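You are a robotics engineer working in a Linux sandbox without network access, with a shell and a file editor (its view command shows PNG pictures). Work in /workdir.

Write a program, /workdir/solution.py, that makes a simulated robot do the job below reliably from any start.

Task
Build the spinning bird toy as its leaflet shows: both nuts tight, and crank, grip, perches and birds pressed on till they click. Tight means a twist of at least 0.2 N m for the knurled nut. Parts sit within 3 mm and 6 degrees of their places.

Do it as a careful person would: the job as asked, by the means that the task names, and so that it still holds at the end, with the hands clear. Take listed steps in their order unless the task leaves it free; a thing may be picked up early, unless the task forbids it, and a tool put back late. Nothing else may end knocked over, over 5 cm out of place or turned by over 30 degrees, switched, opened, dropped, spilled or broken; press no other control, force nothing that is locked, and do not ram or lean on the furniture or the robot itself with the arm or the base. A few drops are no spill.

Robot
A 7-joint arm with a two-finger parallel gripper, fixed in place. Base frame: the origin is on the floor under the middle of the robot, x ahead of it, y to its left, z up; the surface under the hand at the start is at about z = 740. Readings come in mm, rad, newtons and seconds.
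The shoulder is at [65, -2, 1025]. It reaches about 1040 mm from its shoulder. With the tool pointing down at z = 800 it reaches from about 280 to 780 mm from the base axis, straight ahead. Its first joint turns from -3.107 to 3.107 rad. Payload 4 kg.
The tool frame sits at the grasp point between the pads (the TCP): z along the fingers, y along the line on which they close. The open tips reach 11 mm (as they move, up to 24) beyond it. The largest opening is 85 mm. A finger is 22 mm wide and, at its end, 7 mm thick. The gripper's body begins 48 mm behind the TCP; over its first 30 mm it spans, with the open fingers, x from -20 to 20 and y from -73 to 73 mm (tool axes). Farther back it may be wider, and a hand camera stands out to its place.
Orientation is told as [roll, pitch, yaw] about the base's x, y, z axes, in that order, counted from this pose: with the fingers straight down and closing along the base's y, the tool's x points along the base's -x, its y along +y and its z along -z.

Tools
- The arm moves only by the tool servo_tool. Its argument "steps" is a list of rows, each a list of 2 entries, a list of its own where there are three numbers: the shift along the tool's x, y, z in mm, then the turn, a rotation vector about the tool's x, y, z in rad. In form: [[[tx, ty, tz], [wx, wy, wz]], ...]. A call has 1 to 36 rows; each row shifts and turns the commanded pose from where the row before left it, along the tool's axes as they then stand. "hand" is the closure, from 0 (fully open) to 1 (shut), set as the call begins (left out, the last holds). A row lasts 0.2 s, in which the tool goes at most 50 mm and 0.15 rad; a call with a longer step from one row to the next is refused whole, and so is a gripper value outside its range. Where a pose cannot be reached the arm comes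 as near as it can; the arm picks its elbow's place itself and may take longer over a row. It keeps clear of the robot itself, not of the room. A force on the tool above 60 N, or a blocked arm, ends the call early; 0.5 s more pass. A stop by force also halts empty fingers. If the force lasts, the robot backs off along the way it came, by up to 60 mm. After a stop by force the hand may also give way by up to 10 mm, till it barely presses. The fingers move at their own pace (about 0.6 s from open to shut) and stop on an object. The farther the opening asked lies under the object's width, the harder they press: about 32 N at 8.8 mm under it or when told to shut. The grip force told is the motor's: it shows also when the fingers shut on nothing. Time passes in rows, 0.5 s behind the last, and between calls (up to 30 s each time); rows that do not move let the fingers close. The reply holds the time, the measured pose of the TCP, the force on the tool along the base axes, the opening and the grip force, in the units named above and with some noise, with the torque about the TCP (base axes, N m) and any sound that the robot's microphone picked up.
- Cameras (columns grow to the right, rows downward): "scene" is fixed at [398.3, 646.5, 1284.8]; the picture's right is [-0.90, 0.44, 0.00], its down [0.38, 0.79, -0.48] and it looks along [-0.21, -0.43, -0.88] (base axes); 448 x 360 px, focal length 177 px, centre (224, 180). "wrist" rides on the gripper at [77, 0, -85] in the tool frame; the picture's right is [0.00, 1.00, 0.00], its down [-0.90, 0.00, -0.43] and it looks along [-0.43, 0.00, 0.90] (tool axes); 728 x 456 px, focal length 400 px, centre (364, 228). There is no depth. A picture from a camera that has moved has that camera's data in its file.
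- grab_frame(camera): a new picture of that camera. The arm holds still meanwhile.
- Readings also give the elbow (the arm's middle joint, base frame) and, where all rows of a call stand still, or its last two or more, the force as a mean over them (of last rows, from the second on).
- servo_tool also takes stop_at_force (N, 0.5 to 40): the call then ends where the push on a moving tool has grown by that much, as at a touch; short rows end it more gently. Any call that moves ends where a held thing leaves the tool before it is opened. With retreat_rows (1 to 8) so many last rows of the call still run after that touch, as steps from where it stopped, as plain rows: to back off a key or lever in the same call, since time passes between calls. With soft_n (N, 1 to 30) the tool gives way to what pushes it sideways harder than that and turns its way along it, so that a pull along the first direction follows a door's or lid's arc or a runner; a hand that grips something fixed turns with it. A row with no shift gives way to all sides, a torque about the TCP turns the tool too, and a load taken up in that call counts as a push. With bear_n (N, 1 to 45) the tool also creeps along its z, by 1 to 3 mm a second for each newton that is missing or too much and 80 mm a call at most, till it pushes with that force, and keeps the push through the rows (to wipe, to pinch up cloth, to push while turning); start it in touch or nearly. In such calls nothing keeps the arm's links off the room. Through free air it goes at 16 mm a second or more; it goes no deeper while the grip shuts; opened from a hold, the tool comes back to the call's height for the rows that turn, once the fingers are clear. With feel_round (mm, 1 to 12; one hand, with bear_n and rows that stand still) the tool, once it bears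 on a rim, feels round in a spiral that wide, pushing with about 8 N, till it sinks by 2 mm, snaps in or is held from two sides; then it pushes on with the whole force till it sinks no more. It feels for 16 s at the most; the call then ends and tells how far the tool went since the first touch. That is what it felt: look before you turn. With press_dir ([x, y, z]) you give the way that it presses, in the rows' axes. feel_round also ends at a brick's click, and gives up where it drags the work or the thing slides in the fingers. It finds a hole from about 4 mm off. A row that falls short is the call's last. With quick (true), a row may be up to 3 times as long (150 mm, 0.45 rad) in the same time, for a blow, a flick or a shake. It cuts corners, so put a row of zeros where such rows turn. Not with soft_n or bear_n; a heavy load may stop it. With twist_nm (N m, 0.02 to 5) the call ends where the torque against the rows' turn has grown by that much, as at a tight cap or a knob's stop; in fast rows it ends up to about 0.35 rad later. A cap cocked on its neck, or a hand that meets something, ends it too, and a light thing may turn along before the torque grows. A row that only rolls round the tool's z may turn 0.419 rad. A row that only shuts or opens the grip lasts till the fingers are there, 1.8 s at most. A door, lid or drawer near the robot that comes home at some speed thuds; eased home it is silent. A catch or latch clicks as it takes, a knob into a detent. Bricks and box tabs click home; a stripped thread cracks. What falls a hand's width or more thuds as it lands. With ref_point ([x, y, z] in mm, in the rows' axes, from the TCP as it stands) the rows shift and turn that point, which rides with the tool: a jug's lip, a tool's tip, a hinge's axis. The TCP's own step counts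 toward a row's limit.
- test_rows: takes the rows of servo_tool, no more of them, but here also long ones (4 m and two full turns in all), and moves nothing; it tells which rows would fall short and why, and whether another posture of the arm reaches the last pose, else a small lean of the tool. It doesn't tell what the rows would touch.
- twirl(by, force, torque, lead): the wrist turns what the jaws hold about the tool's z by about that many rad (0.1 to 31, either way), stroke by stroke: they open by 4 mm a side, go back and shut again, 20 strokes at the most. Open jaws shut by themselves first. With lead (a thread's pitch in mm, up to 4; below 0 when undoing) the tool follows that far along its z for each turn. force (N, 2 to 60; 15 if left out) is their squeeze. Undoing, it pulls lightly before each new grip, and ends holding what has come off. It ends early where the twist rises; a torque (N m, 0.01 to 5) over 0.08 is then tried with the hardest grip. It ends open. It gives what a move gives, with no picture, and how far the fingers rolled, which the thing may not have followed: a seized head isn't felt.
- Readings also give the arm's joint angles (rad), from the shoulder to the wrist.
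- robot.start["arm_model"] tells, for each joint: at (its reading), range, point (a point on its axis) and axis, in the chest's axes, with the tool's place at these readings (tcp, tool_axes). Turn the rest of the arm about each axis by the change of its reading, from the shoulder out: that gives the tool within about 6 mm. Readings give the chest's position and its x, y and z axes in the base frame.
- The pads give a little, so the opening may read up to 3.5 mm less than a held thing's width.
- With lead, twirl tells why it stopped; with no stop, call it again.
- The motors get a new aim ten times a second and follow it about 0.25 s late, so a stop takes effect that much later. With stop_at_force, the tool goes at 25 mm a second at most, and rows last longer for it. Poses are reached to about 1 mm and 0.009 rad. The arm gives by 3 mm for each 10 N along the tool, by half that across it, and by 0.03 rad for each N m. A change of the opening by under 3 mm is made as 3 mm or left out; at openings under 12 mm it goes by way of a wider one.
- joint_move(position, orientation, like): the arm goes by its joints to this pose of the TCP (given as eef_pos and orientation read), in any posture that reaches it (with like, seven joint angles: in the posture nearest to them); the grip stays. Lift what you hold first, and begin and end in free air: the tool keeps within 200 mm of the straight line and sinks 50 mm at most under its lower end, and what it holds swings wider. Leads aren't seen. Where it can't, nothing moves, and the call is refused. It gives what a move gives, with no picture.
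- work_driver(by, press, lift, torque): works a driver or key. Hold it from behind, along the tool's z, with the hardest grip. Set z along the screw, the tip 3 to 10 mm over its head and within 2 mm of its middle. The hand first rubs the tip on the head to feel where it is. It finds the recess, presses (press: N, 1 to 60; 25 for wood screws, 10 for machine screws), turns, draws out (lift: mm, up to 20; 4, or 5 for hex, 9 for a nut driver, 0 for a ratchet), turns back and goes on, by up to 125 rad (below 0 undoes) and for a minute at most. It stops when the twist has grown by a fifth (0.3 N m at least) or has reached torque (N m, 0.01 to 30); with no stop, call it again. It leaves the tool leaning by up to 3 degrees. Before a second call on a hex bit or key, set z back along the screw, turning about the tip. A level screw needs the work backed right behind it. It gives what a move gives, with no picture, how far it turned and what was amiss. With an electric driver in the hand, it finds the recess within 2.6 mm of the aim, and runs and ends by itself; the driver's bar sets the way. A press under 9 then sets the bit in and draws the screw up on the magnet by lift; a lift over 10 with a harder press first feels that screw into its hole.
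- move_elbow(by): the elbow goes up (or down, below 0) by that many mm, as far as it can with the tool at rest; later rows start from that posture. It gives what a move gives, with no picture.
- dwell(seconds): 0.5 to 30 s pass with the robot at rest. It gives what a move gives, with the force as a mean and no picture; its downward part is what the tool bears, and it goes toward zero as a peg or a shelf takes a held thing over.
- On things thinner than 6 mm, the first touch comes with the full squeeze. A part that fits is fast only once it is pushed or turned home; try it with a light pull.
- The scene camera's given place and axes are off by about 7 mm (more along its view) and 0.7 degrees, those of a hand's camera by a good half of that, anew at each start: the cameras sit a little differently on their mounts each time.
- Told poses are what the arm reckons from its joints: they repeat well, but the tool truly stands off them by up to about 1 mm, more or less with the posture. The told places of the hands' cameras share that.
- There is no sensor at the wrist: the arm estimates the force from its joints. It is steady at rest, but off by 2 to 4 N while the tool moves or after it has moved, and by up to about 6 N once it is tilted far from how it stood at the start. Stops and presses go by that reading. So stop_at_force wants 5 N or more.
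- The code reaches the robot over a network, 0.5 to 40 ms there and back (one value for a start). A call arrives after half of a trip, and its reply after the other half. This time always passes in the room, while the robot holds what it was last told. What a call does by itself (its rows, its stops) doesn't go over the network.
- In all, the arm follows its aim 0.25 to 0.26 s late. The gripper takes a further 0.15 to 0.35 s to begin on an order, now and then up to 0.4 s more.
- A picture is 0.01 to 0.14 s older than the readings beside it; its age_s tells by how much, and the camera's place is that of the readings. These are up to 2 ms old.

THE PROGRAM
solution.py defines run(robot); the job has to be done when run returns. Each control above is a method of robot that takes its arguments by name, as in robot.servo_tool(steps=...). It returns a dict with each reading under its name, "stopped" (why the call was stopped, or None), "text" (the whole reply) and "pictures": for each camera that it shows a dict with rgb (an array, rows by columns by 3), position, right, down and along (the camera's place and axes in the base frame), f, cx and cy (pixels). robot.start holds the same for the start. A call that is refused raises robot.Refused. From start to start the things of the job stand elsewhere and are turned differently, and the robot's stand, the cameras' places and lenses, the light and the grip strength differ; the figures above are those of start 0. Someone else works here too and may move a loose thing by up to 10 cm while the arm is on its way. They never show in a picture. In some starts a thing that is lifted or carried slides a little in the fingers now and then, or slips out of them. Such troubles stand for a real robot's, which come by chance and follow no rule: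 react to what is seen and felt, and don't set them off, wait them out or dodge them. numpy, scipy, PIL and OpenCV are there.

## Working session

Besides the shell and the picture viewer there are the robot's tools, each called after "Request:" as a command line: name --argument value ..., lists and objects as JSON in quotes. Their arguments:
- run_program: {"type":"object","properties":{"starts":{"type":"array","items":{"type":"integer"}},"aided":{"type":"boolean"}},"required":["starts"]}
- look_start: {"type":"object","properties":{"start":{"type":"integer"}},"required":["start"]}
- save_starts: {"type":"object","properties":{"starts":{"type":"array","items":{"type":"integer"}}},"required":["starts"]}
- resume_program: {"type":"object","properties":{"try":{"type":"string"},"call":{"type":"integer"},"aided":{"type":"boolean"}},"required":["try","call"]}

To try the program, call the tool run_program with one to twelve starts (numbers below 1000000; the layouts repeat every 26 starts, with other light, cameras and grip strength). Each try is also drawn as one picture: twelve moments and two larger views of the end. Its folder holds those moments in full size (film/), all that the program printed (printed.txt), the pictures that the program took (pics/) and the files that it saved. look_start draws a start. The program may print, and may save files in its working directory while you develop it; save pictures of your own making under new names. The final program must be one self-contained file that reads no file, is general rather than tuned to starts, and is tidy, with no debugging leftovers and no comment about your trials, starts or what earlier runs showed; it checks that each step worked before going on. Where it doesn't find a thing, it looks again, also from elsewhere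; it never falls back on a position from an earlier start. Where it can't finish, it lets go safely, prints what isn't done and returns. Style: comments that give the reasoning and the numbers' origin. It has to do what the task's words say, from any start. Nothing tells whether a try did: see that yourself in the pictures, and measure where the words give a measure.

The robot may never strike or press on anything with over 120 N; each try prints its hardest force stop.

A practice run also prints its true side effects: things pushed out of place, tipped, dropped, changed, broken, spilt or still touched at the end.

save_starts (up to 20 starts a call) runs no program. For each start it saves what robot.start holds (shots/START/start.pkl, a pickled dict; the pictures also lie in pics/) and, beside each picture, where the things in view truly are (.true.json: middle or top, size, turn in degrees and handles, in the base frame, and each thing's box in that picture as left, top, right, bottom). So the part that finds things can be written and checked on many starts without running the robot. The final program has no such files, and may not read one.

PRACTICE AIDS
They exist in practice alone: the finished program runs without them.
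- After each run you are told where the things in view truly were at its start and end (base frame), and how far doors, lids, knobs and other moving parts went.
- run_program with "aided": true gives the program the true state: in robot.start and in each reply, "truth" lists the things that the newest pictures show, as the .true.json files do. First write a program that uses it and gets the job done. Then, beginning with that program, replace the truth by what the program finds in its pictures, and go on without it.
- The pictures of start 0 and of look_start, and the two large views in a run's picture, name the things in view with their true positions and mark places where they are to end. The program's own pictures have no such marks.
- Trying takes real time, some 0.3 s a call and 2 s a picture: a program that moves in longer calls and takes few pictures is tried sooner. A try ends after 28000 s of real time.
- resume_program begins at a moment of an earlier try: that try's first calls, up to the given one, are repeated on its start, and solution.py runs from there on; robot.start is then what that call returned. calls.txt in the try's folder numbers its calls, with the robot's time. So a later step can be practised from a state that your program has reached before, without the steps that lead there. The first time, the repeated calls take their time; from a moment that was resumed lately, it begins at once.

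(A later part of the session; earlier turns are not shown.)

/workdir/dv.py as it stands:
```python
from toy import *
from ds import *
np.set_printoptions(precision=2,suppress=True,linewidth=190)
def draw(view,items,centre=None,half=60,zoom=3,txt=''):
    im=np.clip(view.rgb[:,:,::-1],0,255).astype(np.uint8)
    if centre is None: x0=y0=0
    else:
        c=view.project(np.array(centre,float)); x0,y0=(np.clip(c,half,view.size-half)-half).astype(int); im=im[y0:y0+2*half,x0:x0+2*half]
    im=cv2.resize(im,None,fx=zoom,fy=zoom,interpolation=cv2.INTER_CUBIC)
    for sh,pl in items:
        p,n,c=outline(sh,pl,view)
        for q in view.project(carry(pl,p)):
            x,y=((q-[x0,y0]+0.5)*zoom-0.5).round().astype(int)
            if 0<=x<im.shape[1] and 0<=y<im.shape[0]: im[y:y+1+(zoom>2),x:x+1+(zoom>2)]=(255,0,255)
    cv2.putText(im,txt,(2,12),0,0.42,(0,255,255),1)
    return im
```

```bash
cd /workdir; cat src/p5_room.py; cat off.py; cat exp/dev.py exp/e2.py; cat pv.py
```

```text
# ----------------------------------------------------------------------------------------------
# Room for the hand: clearances, ways and places to look from
# ----------------------------------------------------------------------------------------------

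def tip_reach(width):
    """How far the fingertips lie beyond the TCP: they swing on links 57 mm long."""
    return 11.0 + (np.sqrt(57.1 ** 2 - (37.6 - (OPEN - width) / 2) ** 2) - 43.0) * 13 / 13.9


def hand_boxes(width):
    """The hand as boxes in the tool frame (low corners, high corners); the two pads come first."""
    half, tip = width / 2, tip_reach(width)
    sided = [((-11, half, tip - 38), (11, half + 7, tip)),                    # pad
             ((-9, half + 6, tip - 42), (9, half + 14, tip - 6)),             # finger
             ((-15, half + 1, tip - 62), (15, half + 24, tip - 35)),          # knuckle
             ((-20, max(half - 8, min(half, 9)), tip - 72), (20, min(half + 38, 73), tip - 48)),  # links
             ((-20, 0, -80), (20, 73 - (OPEN - width) * 0.12, tip - 66))]
    boxes = []
    for low, high in sided:
        boxes += [(low, high), ((low[0], -high[1], low[2]), (high[0], -low[1], high[2]))]
    boxes += [((-38, -48, -150), (38, 48, -78)),          # body
              ((30, -24, -125), (100, 24, -72)),          # hand camera and its bracket
              ((-64, -20, -130), (-30, 20, -78)),         # box opposite the camera
              ((-46, -46, -345), (46, 46, -150)),         # wrist
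              ((30, -48, -185), (88, 48, -140))]          # the arm's own camera module
    boxes = np.array(boxes, float)
    return boxes[:, 0], boxes[:, 1]


# The fingers are measured; the bulky parts of the hand are only known to a few mm.
SLACK = np.array([0.0] * 4 + [1.0] * 6 + [4.0] * 5)
CORNERS = np.array([[i, j, k] for i in (0, 1) for j in (0, 1) for k in (0, 1)], float)


def box_distances(points, low, high):
    """Signed distance of each point (rows) from each box (columns)."""
    outside = np.maximum(low - points[:, None], points[:, None] - high)
    return length(np.maximum(outside, 0)) + np.minimum(outside.max(axis=2), 0)


class Room:
    """All that the hand must keep clear of: the table, the work board and clouds of points."""

    def __init__(self):
        self.board = None
        self.clouds = {}

    def on_board(self, points, margin=0.0):
        local = carry(inv(self.board), points)
        return np.all(np.abs(local[..., :2]) < BOARD_HALF + margin, axis=-1)

    def floor(self, points, margin=0.0):
        """The height of the surface under these points."""
        if self.board is None:
            return np.full(np.shape(points)[:-1], TABLE_Z + BOARD_THICK)
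        return self.board[2, 3] - BOARD_THICK * ~self.on_board(points, margin)

    def set_board(self, board):
        """Its rim also goes in as points, as a finger may cross it with all its corners clear."""
        self.board, steps = board, np.linspace(-1, 1, 300)
        rim = [np.c_[steps, 0 * steps + side] for side in (-1, 1)]
        rim = np.vstack(rim + [edge[::2, ::-1] for edge in rim]) * BOARD_HALF
        self.clouds["rim"] = carry(board, np.insert(rim, 2, -1.5, axis=1))

    def obstacles(self, without=()):
        clouds = [cloud for name, cloud in self.clouds.items() if name not in without]
        return np.vstack(clouds) if clouds else np.zeros((0, 3))

    def headroom(self, tools, width):
        """How far the hand stays above the board or table, for each pose."""
        low, high = hand_boxes(width)
        corners = (low[:, None] + CORNERS * (high - low)[:, None]).reshape(-1, 3)
        corners = corners @ np.swapaxes(tools[..., :3, :3], -1, -2) + tools[..., None, :3, 3]
        return (corners[..., 2] - self.floor(corners) - np.repeat(SLACK, 8)).min(axis=-1)

    def clearance(self, tool, width, points, load=None):
        """The least gap to the points, and to the surface below. load: held points, tool frame."""
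        low, high = hand_boxes(width)
        gap, above = 60.0, self.headroom(tool, width)
        local = carry(inv(tool), points)
        near = local[(np.abs(local[:, :2]).max(axis=1) < 130) & (local[:, 2] < 55)]
        for part, boxes in ((near[near[:, 2] > -100], slice(0, 10)),
                            (near[near[:, 2] < -45], slice(10, None))):
            if len(part):
                gap = min(gap, (box_distances(part, low[boxes], high[boxes]) - SLACK[boxes]).min())
        # The forearm, 55 mm in radius, only matters for tall things.
        tall = points[points[:, 2] > TABLE_Z + 100]
        wrist, elbow = wrist_of(tool), posture(tool)[2]
        if len(tall):
            share = np.clip((tall - wrist) @ (elbow - wrist) / FOREARM ** 2, 0, 1)
            gap = min(gap, length(tall - wrist - share[:, None] * (elbow - wrist)).min() - 65)
        if load is not None:
            held = carry(tool, load)
            above = min(above, (held[:, 2] - self.floor(held)).min())
            close = local[np.all((local > load.min(0) - 30) & (local < load.max(0) + 30), axis=1)]
            if len(close):
                gap = min(gap, cKDTree(load).query(close)[0].min() - 2)
        return gap, above

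    def is_free(self, poses, width, points, margin, load=None):
        """Whether the hand keeps the margin on its way through the poses."""
        for a, b in zip(poses, poses[1:]):
            distance, angle = apart(a, b)
            count = int(np.ceil(max(distance, angle * 120) / 14)) or 1
            for k in range(1, count + 1):
                if min(self.clearance(between(a, b, k / count), width, points, load)) < margin:
                    return False
        return True


def within_span(tool):
    """The pose, drawn in towards the shoulder if the arm could not stretch that far."""
    out = wrist_of(tool) - SHOULDER
    allowed = np.sqrt(max(724.0 ** 2 - out[2] ** 2, 0))
    return moved(tool, -unit(out * [1, 1, 0]) * max(length(out[:2]) - allowed, 0))


def arc(start, goal, height, spin_by):
    """Up to the height, round the shoulder while the hand turns, and down to the goal."""
    lean0, lean1, spin0 = lean_of(start), lean_of(goal), spin_of(start)
    out0, out1 = wrist_of(start) - SHOULDER, wrist_of(goal) - SHOULDER
    sweep = wrap(heading(out1) - heading(out0))
    z0, z1 = max(start[2, 3], height), max(goal[2, 3], height)
    count = int(max(abs(sweep) / 0.25, abs(spin_by) / 0.58, length(lean1 - lean0) / 0.29)) + 1
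    poses = []
    for share in np.linspace(0, 1, count + 1):
        axes = tool_axes(lean0 + share * (lean1 - lean0), spin0 + share * spin_by)
        radius = length(out0[:2]) * (1 - share) + length(out1[:2]) * share
        at = SHOULDER + radius * level(heading(out0) + share * sweep) + WRIST_TO_TCP * axes[:, 2]
        at[2] = z0 + share * (z1 - z0)
        poses.append(within_span(pose(at, axes)))
    if z1 <= goal[2, 3]:
        poses.pop()
    return poses[int(z0 <= start[2, 3]):] + [goal]


def spins_between(start, goal, joint):
    """The ways to spin from one pose to the other, first the one that suits joint 7 best."""
    spin = wrap(spin_of(goal) - spin_of(start))
    sweep = wrap(heading(wrist_of(goal) - SHOULDER) - heading(wrist_of(start) - SHOULDER))
    options = sorted((spin, spin - TURN, spin + TURN), key=lambda s: abs(joint + s - sweep))
    return [s for s in options[:2] if abs(joint + s - sweep) < 4.4]


def ways(room, start, goal, width, points, load=None, joint=None):
    """Free ways from start to goal, each a list of poses, the lowest first."""
    ends = [min(room.clearance(p, width, points, load)) for p in (start, goal)]
    margin = min(10.0, max(min(ends) - 1, 0.0))
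    lowest = min(start[2, 3], goal[2, 3])
    heights = [lowest] + [h for h in TABLE_Z + np.arange(70, 350, 45) if h > lowest + 20]
    for spin in spins_between(start, goal, last_joint(start) if joint is None else joint):
        for height in heights:
            poses = arc(start, goal, height, spin)
            if room.is_free([start] + poses, width, points, margin, load):
                yield poses
                break


# Hand attitudes to look from: every 15 degrees of spin, upright or leaning in eight directions.
ATTITUDES = np.array([tool_axes(level(towards) * rad(lean), spin)
                      for lean in (0, 15, 30, 45) for spin in rad(np.arange(0, 360, 15))
                      for towards in rad(np.arange(0, 360 if lean else 1, 45))])


def viewpoints(target, distance):
    """Tool poses that show the target from that distance, a little above the picture's middle
    where the fingers never are; also the direction from the target to the camera for each."""
    sight = ATTITUDES @ unit(MOUNT[:3, :3] @ [0, -0.1, 1])
    tools = np.tile(np.eye(4), (len(ATTITUDES), 1, 1))
    tools[:, :3, :3] = ATTITUDES
    tools[:, :3, 3] = target - distance * sight - ATTITUDES @ MOUNT[:3, 3]
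    return tools, -sight
# offline planner harness: load a checkpoint into a Builder with a fake robot
import pickle,numpy as np,time
from toy import *
np.set_printoptions(precision=2,suppress=True,linewidth=200)
class Fake:
    class Refused(Exception): pass
    start=dict(orientation=[0,0,0],eef_pos=[400,0,1000],grip_width=85,ft_force=[0,0,0],text='',time=0); start['joint angles']=[0]*7
def load(run,tag):
    c=pickle.load(open(f'runs/{run}/ck_{tag}.pkl','rb')); b=Builder(Fake())
    for n,v in c['parts'].items(): b.kit[n].pose,b.kit[n].on_pin,b.kit[n].fast=v
    b.room.board,b.room.clouds,b.leaflet=c['room']; b.arm.aim=b.arm.tool=c['arm'][0]; b.arm.joints=c['q']
    return b
def ends_of(b,part):
    seats,ends=b.seats(part),{}
    for hold in part.holds:
        for option in mounting_options(b.room,part,hold,seats)[:1] if hold.final else (): ends[hold]=option.cost-hold.cost
    return ends
def fitted(run,i,k=0): return pickle.load(open(f'runs/{run}/pics.pkl','rb'))['pics'][i]['fits'][k][1]
import pickle,time,sys,traceback
np.set_printoptions(precision=2,suppress=True,linewidth=200)
class Dev(Builder):
    pics=[]; tries=0
    def snap(self):
        v=super().snap(); p=dict(self.frame['pictures']['wrist']); p.update(width=self.arm.width,tool=self.arm.tool,m=self.mount_error,tag='',truth=None)
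        p['rgb']=cv2.imencode('.png',p['rgb'])[1]; v.index=len(self.pics); self.pics.append(p); return v
    def log(self,what,*w):
        t=f"{self.arm.reply['time']:.0f} {what}"
        if len(w)==4 and isinstance(w[3],list) and w[3] and isinstance(w[3][0],View):
            part,q,place,views=w; ref=views[0].tool@self.held if what=='hold' else part.pose if part.pose is not None else place
            d=inv(views[0].tool if what=='hold' else np.eye(4))[:3,:3]; m=part.shape.middle
            if what=='candidate' and q<0.45: return
            print(t,part.name,f'q{q:.2f}','at',np.round(carry(place,m)).astype(int),'d',np.round(d@(place[:3,3]-ref[:3,3]),1),np.round(np.degrees(d@rotvec(place@inv(ref))),1),f'tilt {np.degrees(np.arccos(np.clip(place[2,2],-1,1))):.1f}','pics',[v.index for v in views],getattr(self,'extra',''))
            self.extra=''
            for v in views: self.pics[v.index]['tag']+=f'{what} {part.name} {q:.2f};'; self.pics[v.index].setdefault('fits',[]).append((part.name,place))
        elif what=='slid': self.extra=f'tight {w[1]:.2f} loose {w[2]:.2f}'+(' SLID' if w[2]>max(w[1]+0.14,0.5) else '')
        elif what=='survey': print(t,'missing',[n for n,p in self.kit.items() if p.pose is None],'board',self.room.board[:2,3],np.degrees(heading(self.room.board[:3,0])).round(1),'leaflet',carry(inv(self.room.board),self.leaflet[:3,3]),'strain',stud_strain(self.base.pose).round(2))
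        elif what=='plan': print(t,w[0].name,w[1],[(round(float(c),1),o,np.round(z,2).tolist()) for c,o,z in w[2][:1]])
        else: print(t,*[x.name if isinstance(x,Part) else np.round(x,2) if isinstance(x,(float,tuple,np.ndarray)) else x for x in w])
        sys.stdout.flush()
    def checkpoint(self,tag):
        self.arm.follow([])
        print('CHECKPOINT',tag,self.arm.reply['time'],f'cpu {time.process_time():.0f}')
        pickle.dump(dict(time=self.arm.reply['time'],q=self.arm.joints,parts={n:(p.pose,p.on_pin,p.fast) for n,p in self.kit.items()},room=(self.room.board,self.room.clouds,self.leaflet),m=self.mount_error,arm=(self.arm.aim,self.arm.doubt,self.arm.bias),tag=tag),open(f'ck_{tag}.pkl'.replace(' ','_'),'wb'))
    def restore(self):
        import glob
        if self.robot.start['time']<1: return None
        C=[pickle.load(open(f,'rb')) for f in glob.glob('/workdir/runs/*/ck_*.pkl')]
        c=min(C,key=lambda c:abs(c['time']-self.robot.start['time'])*0.01+length(c['q']-self.arm.joints))
        print('restored',c['tag'],c['time'],self.robot.start['time'],length(c['q']-self.arm.joints))
        for n,v in c['parts'].items(): self.kit[n].pose,self.kit[n].on_pin,self.kit[n].fast=v
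        self.room.board,self.room.clouds,self.leaflet=c['room']; self.mount_error=c['m']; self.arm.aim,self.arm.doubt,self.arm.bias=c['arm']; self.arm.read(self.robot.start)
        return c['tag']
    def save(self): pickle.dump(dict(pics=self.pics),open('pics.pkl','wb'))
    def state(self,tag,goal=None):
        a=self.arm; r=a.reply; self.log(tag,'pos',np.round(a.tool[:3,3]-goal[:3,3],1),'F',np.round(a.force,1),'w',a.width,(r['stopped'] or '')[:60],[l for l in r['text'].splitlines() if not l.startswith(('time','eef','orient','ft_','torque','grip_','joint a','elbow','chest','joints allow','stopped','mean f'))])
def dev_run(robot,cls=Dev,until=None):
    b=cls(robot); real=sys.stdout; sys.stdout=open('log.txt','w'); msg='done'
    try:
        tag=b.restore()
        if tag is None: b.persist(b.survey); b.persist(b.place_base)
        names=list(b.kit)[1:]
        for n in names[names.index(tag) if tag else 0:]:
            b.checkpoint(n)
            if n==until: break
            b.persist(b.mount,b.kit[n])
    except Exception as e: traceback.print_exc(file=sys.stdout); msg=repr(e)
    try: b.withdraw()
    except Exception as e: traceback.print_exc(file=sys.stdout)
    b.save(); print('END',msg,b.arm.reply['time']); sys.stdout.flush(); sys.stdout=real; print(msg)
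def run(robot): dev_run(robot)
# python3 pv.py RUN idx,idx [half zoom cols] : pictures of a dev run with fits overlaid
from dv import *
import sys
kit=make_kit(); d=load(sys.argv[1]); a=sys.argv[3:]+[None]*3
half=int(a[0] or 0); zoom=float(a[1] or 1); ims=[]
for i in map(int,sys.argv[2].split(',')):
    p=d['pics'][i]; v=View(p,p['width'],p['m']); items=[(kit[n].shape,pl) for n,pl in p.get('fits',[])]
    c=carry(items[0][1],items[0][0].middle) if items else carry(v.tool,[0,0,20])
    if 'F' in sys.argv: items=items+list(v.hand.items()); v.blocked=lambda r,*a:np.zeros(len(r),bool)
    ims.append(draw(v,items,c if half else None,half,int(zoom),f"{i} {p['tag']}"))
sheet(ims,'v/s.png',int(a[2] or 2))
```

```bash
cd /workdir; tail -75 runs/021_start165/log.txt | head -50 | cut -c1-200; python3 pv.py 021_start165 207,208,210,211,212,213 0 1 2
```

```text
1350 hold yellow perch q0.91 at [677 180 814] d [-0.  -0.   0.1] [ 0.  0. -0.] tilt 0.7 pics [183] 
1353 hold yellow perch q0.85 at [554 317 854] d [ 0.3 -0.1  0.1] [ 0.   0.3 -0. ] tilt 0.3 pics [184] 
1353 parent yellow gear q0.44 at [554 316 791] d [-0.2  0.1  0. ] [-0.  -0.   1.3] tilt 0.1 pics [184] 
1353 parent base q0.93 at [535 336 778] d [ 0.1  0.1 -0.1] [ 0.  -0.   0.1] tilt 0.1 pics [184] 
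1356 down pos [-0.2  0.1  0.4] F [-1.3  0.3  3.2] w 14.7  []
1357 press pos [ 0.6  0.3 -0.1] F [-1.9 -0.6  6.7] w 14.7  []
1358 press pos [ 0.3  0.3 -0.2] F [-1.7 -0.6  9.4] w 14.7  []
1358 press pos [ 0.3  0.5 -1.2] F [-2.3 -0.9 13.3] w 14.7  ['heard: snap']
1368 inspect yellow perch q0.81 at [554 316 836] d [-0.  -0.  -0.5] [ 0.1  0.  -4.4] tilt 0.0 pics [185, 186] 
CHECKPOINT red perch 1368.3 cpu 684
1373 measure red perch q0.93 at [233 474 757] d [10.6  2.5  0. ] [-0.2  1.4 -0.4] tilt 90.2 pics [187, 188] 
1373 plan red perch 13 [(0.7, 33, [-0.13, 0.48, -0.87])]
1378 pregrasp red perch q0.91 at [233 473 758] d [-0.  -0.2 -0. ] [ 0.2 -1.2 -0.1] tilt 89.9 pics [189] 
1382 closed red perch 14.5 [0.51 0.01] [-0.9  0.5  0.1]
1382 hold red perch q0.93 at [233 473 757] d [-0.2  0.1  0.4] [-0.  -0.3 -0.2] tilt 89.4 pics [190] 
1383 TROUBLE the arm stopped short (stopped in row 4: the held thing left the tool; the commanded pose is now the measured one) stopped in row 4: the held thing left the tool; the commanded pose is no
1390 measure red perch q0.91 at [241 470 757] d [  6.6  -3.8 -25. ] [ 2.2 -6.   1.5] tilt 89.9 pics [191, 192] 
1390 plan red perch 13 [(0.7, 33, [-0.14, 0.48, -0.87])]
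1395 pregrasp red perch q0.89 at [242 470 758] d [ 0.3 -0.1  0. ] [-2.   6.4 -0. ] tilt 89.9 pics [193] 
1398 closed red perch 14.7 [0.68 0.  ] [-1.7 -0.5  0.2]
1398 hold red perch q0.94 at [242 470 757] d [-0.7  0.   0.3] [-0.  -0.5 -0.2] tilt 89.3 pics [194] 
1399 hold red perch q0.94 at [242 470 783] d [-0.   0.   0.2] [-0. -0.  0.] tilt 89.3 pics [195] 
1404 hold red perch q0.72 at [519 351 870] d [-0.1 -0.4 -0.7] [ 0.1  0.2 -0.3] tilt 0.5 pics [196] tight 0.72 loose 0.74
1404 parent red gear q0.22 at [520 351 791] d [-0.  0. -0.] [-0. -0.  0.] tilt 0.1 pics [196] 
1404 parent base q0.82 at [534 335 778] d [-0.6 -0.5 -0.2] [ 0.2  0.2 -0. ] tilt 0.2 pics [196] 
1407 down pos [0.1 0.2 0.9] F [-1.1 -0.5  6.9] w 14.7  []
1408 press pos [ 0.2  0.3 -0.1] F [-1.4 -0.8 10. ] w 14.7  []
1409 press pos [-0.1  0.2 -0.4] F [-0.8 -0.7 14. ] w 14.7  []
1410 press pos [ 0.1  0.1 -1.9] F [-1.4 -0.2 16.3] w 14.7  ['heard: snap']
1419 inspect red perch q0.78 at [520 351 853] d [ 0.7  1.  -0.9] [  0.    0.1 -16. ] tilt 0.1 pics [197, 198] 
CHECKPOINT blue bird 1420.2 cpu 692
1425 measure blue bird q0.71 at [743 -47 758] d [-0.1  0.8 -1.1] [0.6 0.3 0.3] tilt 86.9 pics [199, 200] 
1425 plan blue bird 16 [(1.2, 64, [0.45, 0.05, -0.89])]
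1435 pregrasp blue bird q0.79 at [743 -47 759] d [-0.  -0.2 -0. ] [ 0.1 -0.1  0.1] tilt 87.3 pics [201] 
1439 closed blue bird 46.0 [0.36 0.  ] [-1.2  2.1  2. ]
1439 hold blue bird q0.80 at [743 -47 759] d [-0.3  0.2  0.7] [-0.  -1.1  0.1] tilt 86.1 pics [202] 
1441 hold blue bird q0.80 at [744 -47 785] d [-0.4  0.2  0.5] [-0.1 -0.5  0.2] tilt 85.6 pics [203] 
1446 hold blue bird q0.76 at [591 282 863] d [-0.2  0.   0.2] [-0.1  0.2  0.2] tilt 0.5 pics [204] 
1446 parent blue perch q0.43 at [590 281 819] d [ 0.2  0.1 -0. ] [-0.1  0.1  0. ] tilt 0.1 pics [204] 
1446 parent base q0.20 at [535 337 778] d [0.7 0.7 0. ] [ 0.  -0.  -0.1] tilt 0.1 pics [204] 
1458 measure base q0.79 at [535 336 778] d [ 0.2 -0.2 -0.1] [0.2 0.  0.1] tilt 0.2 pics [205, 206, 207] 
1466 hold blue bird q0.52 at [589 281 862] d [-0.6  3.1  1.2] [-3.9 -0.4  3.9] tilt 5.3 pics [208] tight 0.34 loose 0.52 SLID
1466 parent blue perch q0.52 at [590 281 819] d [ 0.1  0.  -0. ] [-0.  0.  0.] tilt 0.1 pics [208] 
1468 hold blue bird q0.66 at [590 281 862] d [-0.5  0.4  0.2] [-0.9 -1.   1.1] tilt 1.9 pics [209] 
1468 parent blue perch q0.68 at [590 281 819] d [ 0.  0. -0.] [-0.  0. -0.] tilt 0.1 pics [209] 
1471 down pos [-0.6 -0.2 -1.4] F [-1.6  1.2 -0.3] w 0.0  []
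1472 press pos [-0.1  0.  -2.3] F [-1.2  0.9  0.1] w 0.0  []
1483 inspect blue bird q0.13 at [589 281 844] d [-0.3 -0.1 -0.9] [ -0.   -0.3 115.2] tilt 0.2 pics [210, 211] 
1483 TROUBLE the blue bird is not on its pin None
1491 measure blue bird q0.03 at [575 293 793] d [-21.5  -1.  -30.3] [ 53.4 132.5 100.3] tilt 109.8 pics [212, 213] 
```

View /workdir/v/s.png

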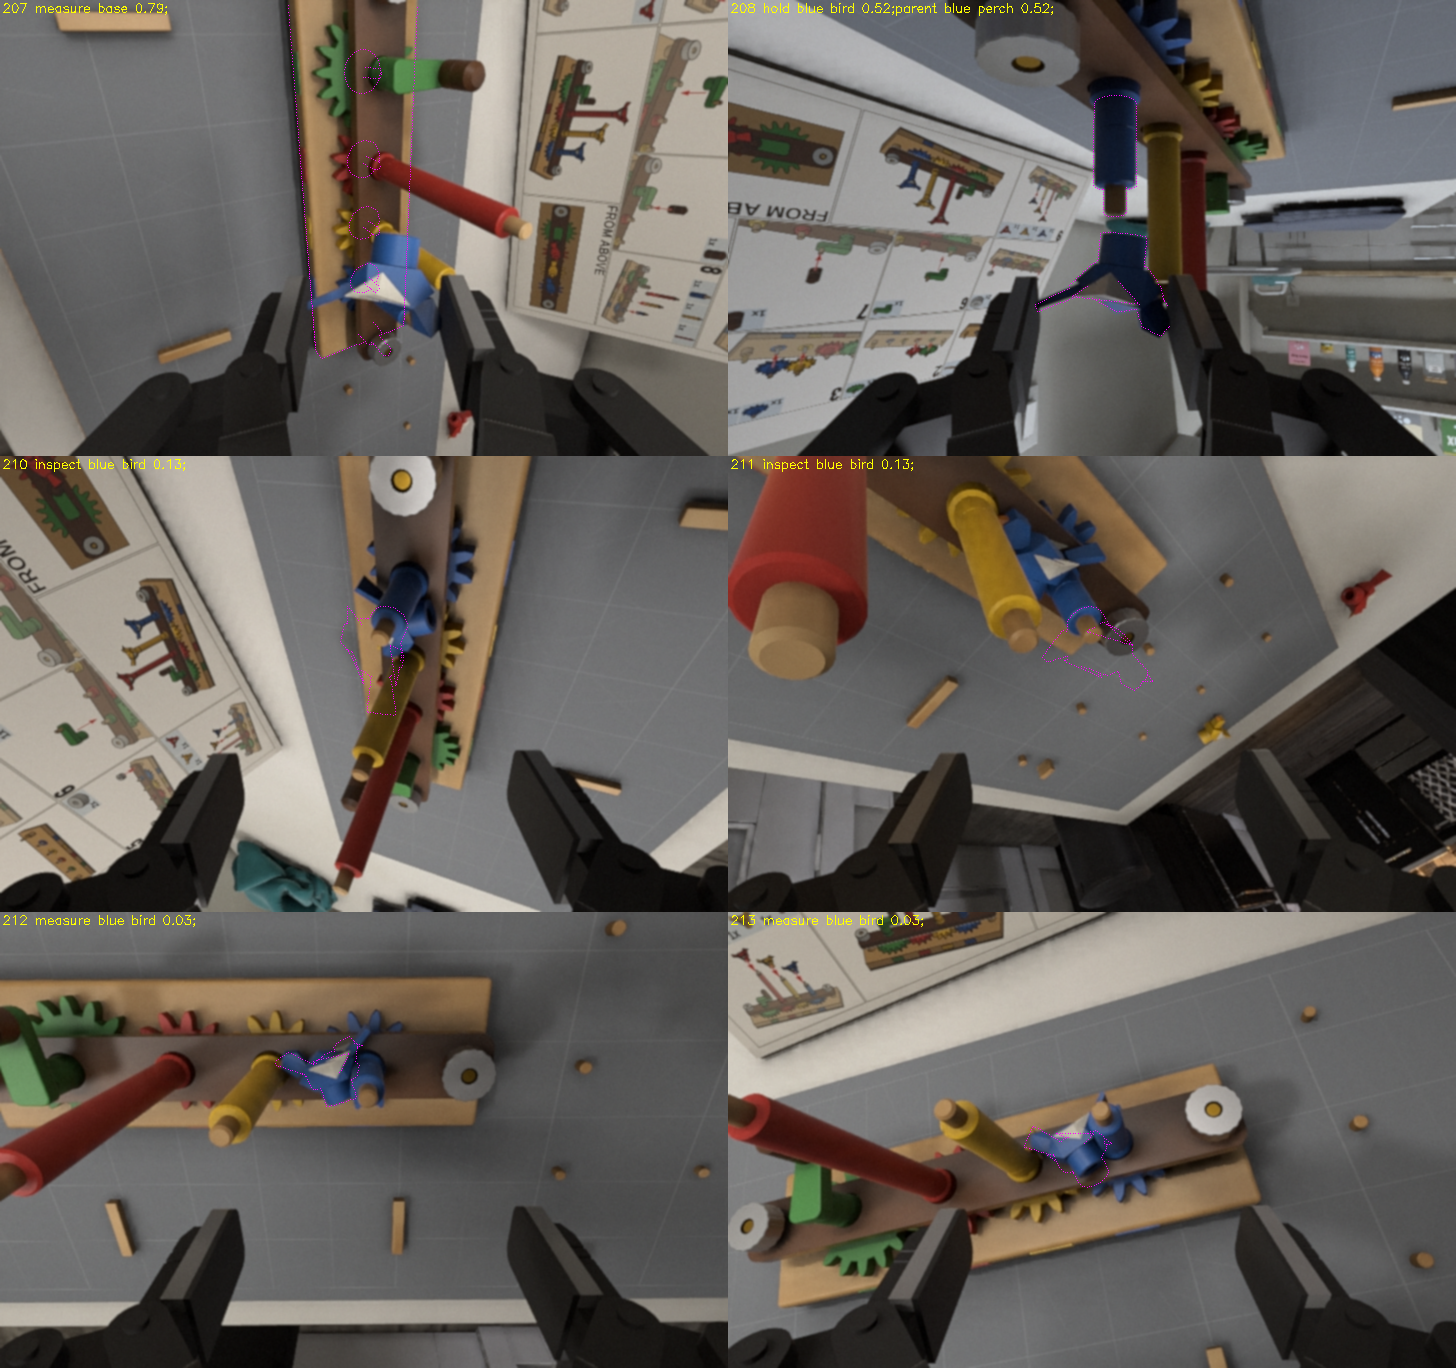

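```bash
cd /workdir; cat src/p7_find.py; cat t27.py
```

```text
# ----------------------------------------------------------------------------------------------
# Finding things: pictures are laid onto planes, and there they agree only on what lies in them
# ----------------------------------------------------------------------------------------------

class Chart:
    """A grid of square cells in the x-y plane of a frame."""

    def __init__(self, frame, low, high, cell):
        self.corner, self.cell = frame @ pose([*low, 0]), cell
        self.size = tuple(int((b - a) / cell) + 1 for a, b in zip(low, high))

    def lay(self, view, image, up=0.0):
        seen = inv(view.camera) @ self.corner @ pose(Z * up)
        lens = np.array([[view.focal, 0, view.centre[0]], [0, view.focal, view.centre[1]], [0, 0, 1]])
        return cv2.warpPerspective(image, lens @ (seen[:3, [0, 1, 3]] * [self.cell, self.cell, 1]),
                                   self.size, flags=cv2.INTER_LINEAR | cv2.WARP_INVERSE_MAP)

    def mean(self, layers, up=0.0, least=1):
        """The mean of the layers in each cell that at least so many of them show, else 0."""
        total, count = np.moveaxis(sum(self.lay(view, image, up) for view, image in layers), -1, 0)
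        return np.where(count > least - 0.5, total / np.maximum(count, 0.5), 0)

    def points(self, rows, columns, up=0.0):
        return carry(self.corner, np.stack(np.broadcast_arrays(columns * self.cell, rows * self.cell, up), -1))


def layers_of(views, image_of, hidden=()):
    """For each view an image and where it counts: not on the fingers, nor on the hidden points."""
    layers = []
    for view in views:
        counts = np.ones(view.rgb.shape[:2], np.float32)
        hand = [carry(place, piece) for shape, place in view.hand.items() for _, piece in shape.pieces]
        for corners in hand + list(hidden):
            if np.all((corners - view.eye) @ view.camera[:3, 2] > 5):
                hull = cv2.convexHull(view.project(corners).astype(np.int32))
                cv2.fillConvexPoly(counts, hull, 0)
        counts = cv2.erode(counts, np.ones((9, 9)))
        layers.append((view, np.dstack([image_of(view) * counts, counts]).astype(np.float32)))
    return layers


def brightness(view, black=10):
    return np.log(view.rgb.mean(axis=2) + black)


def contrast(view, fine=1.5, coarse=9.0):
    """Brightness against the near surroundings, so that soft shadows drop out."""
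    light = brightness(view)
    return np.clip(cv2.GaussianBlur(light, (0, 0), fine) - cv2.GaussianBlur(light, (0, 0), coarse), -0.1, 0.1)


def roundness(view):
    """High on a nut: a grey spot where edges of all directions lie close together."""
    light = cv2.GaussianBlur(brightness(view, 80), (0, 0), 0.9)    # dark, grainy spots count less
    slopes = np.dstack([cv2.Sobel(light, -1, 1, 0), cv2.Sobel(light, -1, 0, 1)])
    strength = length(slopes)[..., None]
    x, y = np.moveaxis(slopes * strength / (strength ** 2 + 0.22 ** 2), -1, 0)
    xx, xy, yy = (cv2.GaussianBlur(product, (0, 0), 7.5) for product in (x * x, x * y, y * y))
    coloured = cv2.GaussianBlur(hue_and_saturation(view.rgb)[1], (0, 0), 3)
    return ((xx + yy) / 2 - np.hypot((xx - yy) / 2, xy)) * np.clip((0.33 - coloured) / 0.12, 0, 1)


def find_rectangle(chart, image, half, rim, yaws):
    """The pose of the rectangle that is brightest just inside its edge, against just outside."""
    reach = int((length(half) + rim) / chart.cell) + 1
    y, x = np.mgrid[-reach:reach + 1, -reach:reach + 1] * chart.cell
    found = []
    for yaw in yaws:
        cos, sin = np.cos(yaw), np.sin(yaw)
        out = np.maximum(np.abs(x * cos + y * sin) - half[0], np.abs(y * cos - x * sin) - half[1])
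        kernel = (np.clip(-out / chart.cell, -1, 1) * (np.abs(out) < rim)).astype(np.float32)
        scores = cv2.filter2D(image, -1, kernel / np.abs(kernel).sum(), borderType=cv2.BORDER_CONSTANT)
        _, score, _, (column, row) = cv2.minMaxLoc(scores)
        found.append((score, pose(chart.points(row, column), chart.corner[:3, :3] @ rot(Z * yaw))))
    return max(found, key=lambda item: item[0])[::-1]


def find_board(views, near=None):
    """The dark board on the light table, with y pointing away from the robot; and a score."""
    layers = layers_of(views, contrast)
    if near is None:
        chart = Chart(pose(Z * (TABLE_Z + BOARD_THICK)), (-200, -1000), (1200, 1000), 5.0)
        near, _ = find_rectangle(chart, -chart.mean(layers), BOARD_HALF, 12, rad(np.arange(0, 180, 1.5)))
    chart = Chart(near, -BOARD_HALF - 40, BOARD_HALF + 40, 1.5)
    board, score = find_rectangle(chart, -chart.mean(layers), BOARD_HALF, 6, rad(np.arange(-1.5, 1.6, 0.25)))
    return board @ turned(Z * np.pi * (board[:3, 1] @ (board[:3, 3] - SHOULDER) < 0)), score


# The leaflet stands beyond the board and leans back; its face is 420 x 306 mm, at 60 degrees.
LEAFLET_HALF, LEAFLET_LONG, LEAFLET_SLOPE = 210.0, 306.0, rad(60)


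def find_leaflet(views, board):
    """The middle of the leaflet's lower edge: on its plane all views show the same print."""
    layers = layers_of(views, lambda view: contrast(view, 2.0, 6.0))
    found = []
    for across in np.arange(195, 360, 5):
        for yaw in rad(np.arange(-14, 15, 2)):
            frame = board @ pose([0, across, -BOARD_THICK], rot(Z * yaw) @ rot(X * LEAFLET_SLOPE))
            chart = Chart(frame, (-480, 12), (480, 140), 4.0)
            laid = np.array([chart.lay(view, image) for view, image in layers])
            values, count = laid[..., 0], laid[..., 1].sum(axis=0)
            agree = (values.sum(axis=0) ** 2 - (values ** 2).sum(axis=0)) / np.maximum(count, 1)
            sums = np.convolve(agree.sum(axis=0) - 0.01, np.ones(int(2 * LEAFLET_HALF / chart.cell)), "same")
            found.append((sums.max(), frame @ pose(X * (np.argmax(sums) * chart.cell - 480))))
    return max(found, key=lambda item: item[0])[1]


def leaflet_cloud(frame, doubt):
    """Points on its face, taken wider (the print ends before the paper) and nearer by the doubt."""
    half = LEAFLET_HALF + 20 + doubt
    face = np.mgrid[-half:half + 1:10, -doubt:LEAFLET_LONG + 10:10, 0:1].reshape(3, -1).T
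    return carry(frame, face + Z * doubt)


def leaflet_tiles(frame):
    """Its face in pieces, to blank out: it shows drawings of all the parts."""
    return [carry(frame, [x, y, 0] + CORNERS * [96, 80, 0])
            for x in np.arange(-240, 240, 96) for y in np.arange(0, LEAFLET_LONG, 80)]


def find_plank(part, views, chart, top, hidden=()):
    """Poses to try for base or bridge: the rectangle of its colour, either way round."""
    layers = layers_of(views, lambda view: view.mask(part.shape.colour), hidden)
    corners = part.shape.pieces[0][1]
    place, _ = find_rectangle(chart, chart.mean(layers, top), corners[:, :2].max(axis=0), 14,
                              rad(np.arange(0, 180, 2)))
    return list(moved(place, Z * (top - corners[:, 2].max())) @ spins(2))


def coloured_points(colour, views, chart, heights, hidden=(), share=0.68):
    """The points of space that show this colour in nearly all of the views that see them."""
    layers = layers_of(views, lambda view: view.mask(colour), hidden)
    return np.vstack([chart.points(*np.nonzero(chart.mean(layers, up, 2) > share), up) for up in heights])


def round_points(views, chart, hidden, up):
    """The middles of small, round, grey things, the most marked first."""
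    image = chart.mean(layers_of(views, roundness, hidden), up, 2).astype(np.float32)
    image = cv2.GaussianBlur(image, (0, 0), 4 / chart.cell)
    span = int(24 / chart.cell) | 1
    rows, columns = np.nonzero((image == cv2.dilate(image, np.ones((span, span)))) & (image > 0.04))
    order = np.argsort(-image[rows, columns])
    return chart.points(rows[order], columns[order], up)


def heaps(points, radius, least=8):
    """The middles of the heaps of about that radius among the points, the biggest first."""
    middles, free = [], np.ones(len(points), bool)
    crowds = cKDTree(points).query_ball_point(points, radius / 2, return_length=True)
    while free.any():
        seed = np.argmax(crowds * free)
        middle = points[seed]
        for _ in range(5):
            near = free & (length(points - middle) < radius)
            middle = points[near].mean(axis=0)
        middles += [(near.sum(), middle)] * int(near.sum() >= least)
        free &= ~near
        free[seed] = False
    return [middle for _, middle in sorted(middles, key=lambda item: -item[0])]


def guesses(room, part, middle, views):
    """Lists of poses to start a fit from, for a part that lies round that middle: the likely first."""
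    shape = part.shape
    if part.kind == "nut":
        yield [pose(middle - shape.middle)]
        yield rough_nut_poses(middle, views, 8)
        yield [pose(middle, rot(level(towards) * np.pi / 2)) @ pose(-shape.middle)    # on its side
               for towards in rad(np.arange(0, 360, 45))]
        return
    # The silhouette tells little about the phase of a gear's teeth, so three are tried.
    phases = spins(3 * part.symmetry)[:3] if part.kind == "gear" else spins(1)
    resting = []
    for up in part.rests:
        height = shape.centroid @ up - (shape.corners @ up).min()
        at = blob_middle(shape.colour, middle, shape.radius + 2, views, room.floor(middle) + height)
        resting.append(pose(at) @ spins(36) @ turned(swing(up, Z)) @ pose(-shape.centroid))
    free = pose(blob_middle(shape.colour, middle, shape.radius + 2, views)) @ TURNS @ pose(-shape.centroid)
    for places, count, spread in ((np.concatenate(resting), 4, [1.5, 1.5, 0.3, 0.03, 0.03, 0.08]),
                                  (free, 10, [2, 2, 2, 0.12, 0.12, 0.12])):
        found = rough_poses(shape, places, views, -(-count // len(phases)), spread)
        yield [place @ phase for place in found for phase in phases]


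def sunk(room, part, place):
    """How far the part would lie under the floor in that pose."""
    points = carry(place, part.shape.skin()[0])
    return (room.floor(points, -3) - points[:, 2]).max()


def nearest_rest(part, place):
    """The pose turned about its middle into the nearest stable attitude, and the angle of that turn."""
    up, middle = place[2, :3], pose(part.shape.middle)
    rests = [Z, -Z, *part.rests] + [unit(up * [1, 1, 0])] * (part.symmetry == ROUND)
    rest = min(rests, key=lambda rest: angle_between(rest, up))
    return place @ middle @ turned(swing(rest, up)) @ inv(middle), angle_between(rest, up)


def best_fit(room, part, groups, views, others):
    """The best fit from the groups of poses, of which later ones are only tried if need be.

    A wrong pose often lies at a wrong depth, so it counts against a pose to lie in another part,
    or to sink or float by over a hundredth of its distance. A cylinder is also tried end for end.
    """
    def tried(place, reaches, prior=None):
        place, quality = fit(part.shape, place, views, reaches, others, prior)
        depth, doubt = sunk(room, part, place), length(views[0].eye - place[:3, 3]) / 100
        quality -= np.clip(0.03 * (depth - doubt), 0, 0.4) + np.clip(0.03 * (-depth - doubt), 0, 0.08)
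        for shape, other in others:
            if length(carry(other, shape.middle) - place[:3, 3]) < shape.radius + 2 * part.shape.radius:
                quality -= min(shape.contains(carry(inv(other) @ place, part.shape.facets[0])).mean(), 0.3)
        if part.kind == "nut":    # any edge passes for bare metal; a true nut's marks add up to 1.3 or more
            quality -= np.clip(0.3 * (1.3 - nut_marks(place[None], views)[0]), 0, 0.2)
        return place, quality

    best = None, -1.0
    for places in groups:
        fits = sorted((tried(place, (8, 5)) for place in places), key=lambda found: -found[1])
        places = [place for place, _ in fits[:3]]
        if part.symmetry == ROUND:
            middle = pose(part.shape.pieces[0][1].mean(axis=0) if part.kind == "nut" else part.shape.middle)
            places = places[:2] + [place @ middle @ turned(X * np.pi) @ inv(middle) for place in places[:2]]
        fits = [tried(place, (6, 4, 3, 2)) for place in places]
        for place, _ in list(fits):    # a dark shadow can pull a free fit askew
            place, angle = nearest_rest(part, place)
            if rad(3) < angle < rad(35):
                place = moved(place, Z * sunk(room, part, place))
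                frame = pose(carry(place, part.shape.middle))
                fits.append(tried(place, (5, 3, 2), (place, frame, [3, 3, 0.2, 0.01, 0.01, 1])))
        best = max([best] + fits, key=lambda found: found[1])
        if best[1] > 0.65:
            break
    return best


def views_of(middle, views, count=3):
    """The nearest few views that show the point well."""
    shown = [view for view in views if view.inside(view.project(middle), 15)
             and not view.blocked(unit([middle - view.eye]), length([middle - view.eye]), view.hand.items())[0]]
    return sorted(shown, key=lambda view: length(view.eye - middle))[:count]
# re-evaluate measure / candidate fits of a kind in earlier runs with the present code
from off import *
import sys,cv2,re,glob
from multiprocessing import Pool
def mk(P,idx):
    out=[]
    for i in idx:
        q=dict(P[i]); q['rgb']=cv2.imdecode(q['rgb'],1); out.append(View(q,q['width'],q['m']))
    return out
def one(a):
    run,what,kind=a; P=pickle.load(open(f'runs/{run}/pics.pkl','rb'))['pics']; out=[]; n=0
    b=load(run,'green_gear'); seen=set()
    for l in open(f'runs/{run}/log.txt'):
        m=re.match(rf'(\d+) {what} (\w* ?{kind}) q(\S+) at \[(.*?)\].*tilt (\S+) pics \[(.*?)\]',l)
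        if not m or (m[4],m[6]) in seen: continue
        seen.add((m[4],m[6])); n+=1
        if n>14: break
        part=b.kit[m[2]]; mid=np.array(m[4].split(),float); idx=list(map(int,m[6].split(','))); V=mk(P,idx)
        if what=='candidate' and int(m[1])<100:
            for v in V: v.correct(P[-1]['m'])
        t=time.process_time(); pl,q=best_fit(b.room,part,guesses(b.room,part,mid,V),V,[])
        out.append(f"{run[-3:]} {m[1]:>4} {m[2]:10} old q{m[3]} {mid.astype(int)} tilt {m[5]:>5} | new q{q:.2f} {carry(pl,part.shape.middle).round().astype(int)} tilt {np.degrees(np.arccos(pl[2,2])):.0f} sunk {sunk(b.room,part,pl):.1f} "+(f"marks {nut_marks(pl[None],V)[:,0]}" if kind=='nut' else '')+f" {idx} {time.process_time()-t:.1f}s")
    return out
if __name__=='__main__':
    runs=[r[5:] for r in sorted(glob.glob('runs/'+sys.argv[3]+'*'))]
    for o in Pool(4).map(one,[(r,sys.argv[1],sys.argv[2]) for r in runs]): print('\n'.join(o))
```

```bash
cd /workdir; cat src/p3_arm.py
```

```text
# ----------------------------------------------------------------------------------------------
# The arm
# ----------------------------------------------------------------------------------------------

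# Link lengths, read off robot.start["arm_model"] with all joints at zero.
SHOULDER = np.array([60.0, 0.0, 1025.0])
UPPER_ARM, FOREARM, WRIST_TO_TCP = 420.8, 314.4, 309.5
OPEN = 85.0                          # the largest opening
ROW_MM, ROW_RAD, ROW_ROLL = 48.0, 0.145, 0.40     # just under what one row may do
MAX_ROWS = 36


class Trouble(Exception):
    """A step did not go as planned; the caller looks again and retries."""


def wrist_of(tool):
    return tool[..., :3, 3] - WRIST_TO_TCP * tool[..., :3, 2]


def posture(tools):
    """Shoulder-to-wrist distance, the wrist's bend and the elbow's place, with the elbow up."""
    wrist = wrist_of(tools)
    span = length(wrist - SHOULDER)
    along = unit(wrist - SHOULDER)
    up = unit(Z - along * along[..., 2:])
    run = (UPPER_ARM ** 2 - FOREARM ** 2 + span ** 2) / (2 * span)
    rise = np.sqrt(np.maximum(UPPER_ARM ** 2 - run ** 2, 0))
    elbow = SHOULDER + along * run[..., None] + up * rise[..., None]
    return span, angle_between(wrist - elbow, tools[..., :3, 2]), elbow


def spin_of(tools):
    """The tool's turn about the vertical, leaving aside its lean."""
    return np.arctan2(-tools[..., 1, 0] - tools[..., 0, 1], tools[..., 1, 1] - tools[..., 0, 0])


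def lean_of(tool):
    return swing(-Z, tool[:3, 2])


def tool_axes(lean, spin):
    return rot(lean) @ rot(Z * spin) @ DOWN


def last_joint(tools):
    """Where joint 7 stands for these poses, roughly: at 0 the camera is on the far side."""
    return wrap(spin_of(tools) - heading(wrist_of(tools) - SHOULDER) - np.pi)


def strain(tools):
    """How near poses are to the arm's limits: 0 is at ease, from 1 on they are out of reach."""
    span, bend, _ = posture(tools)
    return np.max([(span - 680) / 48, (340 - span) / 70, (bend - 1.65) / 0.33,
                   (np.abs(last_joint(tools)) - 2.5) / 0.5, 0 * span], axis=0)


def outlook(towards):
    """A pose higher than anything on the table, with the camera looking out in that direction."""
    return pose(SHOULDER + 450 * level(towards) + 65 * Z,
                tool_axes(np.cross(level(towards), Z) * rad(40), towards + np.pi))


def between(a, b, share):
    """The pose that lies this share of the way from a to b."""
    turn = rotvec(a[:3, :3].T @ b[:3, :3])
    return pose(a[:3, 3] + share * (b[:3, 3] - a[:3, 3]), a[:3, :3] @ rot(turn * share))


def rows_along(poses, step=ROW_MM, turn_step=ROW_RAD):
    """servo_tool rows that lead from the first pose through all the others."""
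    rows = []
    for a, b in zip(poses, poses[1:]):
        distance, angle = apart(a, b)
        only_rolls = distance < 1e-6 and angle_between(a[:3, 2], b[:3, 2]) < 1e-6
        limit = max(turn_step, ROW_ROLL) if only_rolls and turn_step >= ROW_RAD else turn_step
        count = int(np.ceil(max(distance / step, angle / limit) - 1e-6))
        for k in range(count):
            row = inv(between(a, b, k / count)) @ between(a, b, (k + 1) / count)
            shift = np.round(row[:3, 3], 6)
            rows.append([shift.tolist(), np.round(rotvec(row), 7).tolist()])
    return rows


# A reading lies up to 0.5 mm and 0.0045 rad off the commanded pose; these are the variances.
READING_NOISE = np.diag([0.4 ** 2] * 3 + [0.003 ** 2] * 3)


class Arm:
    """The robot's controls, in terms of poses in the base frame.

    Rows count from the commanded pose, which is never told. A small error in its orientation
    grows to millimetres over a long move, so a Kalman filter tracks it from the readings.
    """

    def __init__(self, robot):
        self.robot = robot
        self.bias = np.zeros(3)      # the told TCP's offset against the told camera places
        self.clicks = 0
        self.why = ""  #DEV
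        self.read(robot.start)
        self.forget_aim()

    def read(self, reply):
        self.reply = reply
        axes = Rotation.from_euler("xyz", reply["orientation"]).as_matrix() @ DOWN
        self.tool = pose(np.array(reply["eef_pos"]) - self.bias, axes)
        self.joints = np.array(reply["joint angles"])
        self.width = reply["grip_width"]
        self.force = np.array(reply["ft_force"])
        self.clicks += any(line.startswith("heard") and ("snap" in line or "click" in line)
                           for line in reply["text"].splitlines())
        return reply

    def rebias(self, tool, share):
        """Moves the readings that share of the way to the tool's place as the camera has it."""
        shift = share * (tool[:3, 3] - self.tool[:3, 3])
        self.bias, self.tool, self.aim = self.bias - shift, moved(self.tool, shift), moved(self.aim, shift)

    def forget_aim(self):
        self.aim, self.doubt = self.tool, 9 * READING_NOISE

    def track_aim(self, goal, in_free_air):
        carried = np.eye(6)
        carried[:3, 3:] = np.cross(goal[:3, 3] - self.aim[:3, 3], np.eye(3))
        self.aim, self.doubt = goal, carried @ self.doubt @ carried.T + 0.02 * READING_NOISE
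        if in_free_air:
            miss = np.r_[self.tool[:3, 3] - goal[:3, 3], rotvec(self.tool @ inv(goal))]
            weighed = np.linalg.inv(self.doubt + READING_NOISE)
            if miss @ weighed @ miss > 40:    # far beyond chance: the robot has reset its aim
                return self.forget_aim()
            gain = self.doubt @ weighed
            fix = gain @ miss
            self.aim = pose(goal[:3, 3] + fix[:3], rot(fix[3:]) @ goal[:3, :3])
            self.doubt = self.doubt - gain @ self.doubt

    def call(self, control, **arguments):
        """Runs a control that leaves the commanded pose wherever it has ended."""
        self.read(getattr(self.robot, control)(**arguments))
        self.forget_aim()
        return self.reply

    def follow(self, poses, step=ROW_MM, turn_step=ROW_RAD, width=None, rest=0, touch=False, **options):
        """Goes through the poses. Returns False if the arm was stopped or fell short.

        touch: the move may end in contact, where the reading is no guide to the commanded pose.
        """
        rows = rows_along([self.aim] + list(poses), step, turn_step)
        rows += [[[0, 0, 0], [0, 0, 0]]] * max(rest, not rows)
        if width is not None:
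            options["hand"] = float(np.clip(1 - width / OPEN, 0, 1))
        for first in range(0, len(rows), MAX_ROWS):
            reply = self.read(self.robot.servo_tool(steps=rows[first:first + MAX_ROWS], **options))
            if reply["stopped"] or "out of reach" in reply["text"]:
                self.forget_aim()
                return False
        if "bear_n" in options or "soft_n" in options:
            self.forget_aim()
        else:
            self.track_aim(poses[-1] if len(poses) else self.aim, not touch)
        return True

    def go(self, poses, **options):
        if not self.follow(poses, **options):
            raise Trouble(f"the arm stopped short ({self.reply['stopped'] or 'out of reach'})")

    def feel_to(self, goal, force):
        """Goes to the goal until something is met. Returns the distance that is left.

        The force estimate drifts, so a stop only counts once the tool gets no farther.
        """
        for _ in range(4):
            before = self.tool
            if self.follow([goal], step=3, stop_at_force=force, touch=True) or apart(before, self.tool)[0] < 1:
                break
        return apart(goal, self.tool)[0]

    def is_twisted(self):
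        """Whether the posture has drifted from the one planned for: elbow up, wrist bent down."""
        return abs(self.joints[2]) > 1.0 or abs(self.joints[4]) > 1.5 or self.joints[5] < 0

    def untwist(self, towards):
        """Goes by the joints to the outlook in that direction; only for use high above the table."""
        goal = outlook(towards)
        angles = Rotation.from_matrix(goal[:3, :3] @ DOWN).as_euler("xyz")
        try:
            self.call("joint_move", position=goal[:3, 3].tolist(), orientation=angles.tolist(),
                      like=[towards, -0.1, 0, 2.0, 0, 0.5, 0])
        except self.robot.Refused:
            return False
        return True

    def reaches(self, poses):
        """Asks the robot whether it can go through these poses from where it stands."""
        for step, turn_step in ((80, 0.3), (160, 0.5), (400, 1.0)):
            rows = rows_along([self.aim] + list(poses), step, turn_step)
            if len(rows) <= MAX_ROWS:
                break
        try:
            self.why = self.robot.test_rows(steps=rows)["text"][:200] if rows else ""  #DEV
            return not rows or "every row is in reach" in self.robot.test_rows(steps=rows)["text"]
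        except self.robot.Refused:
            return False
```

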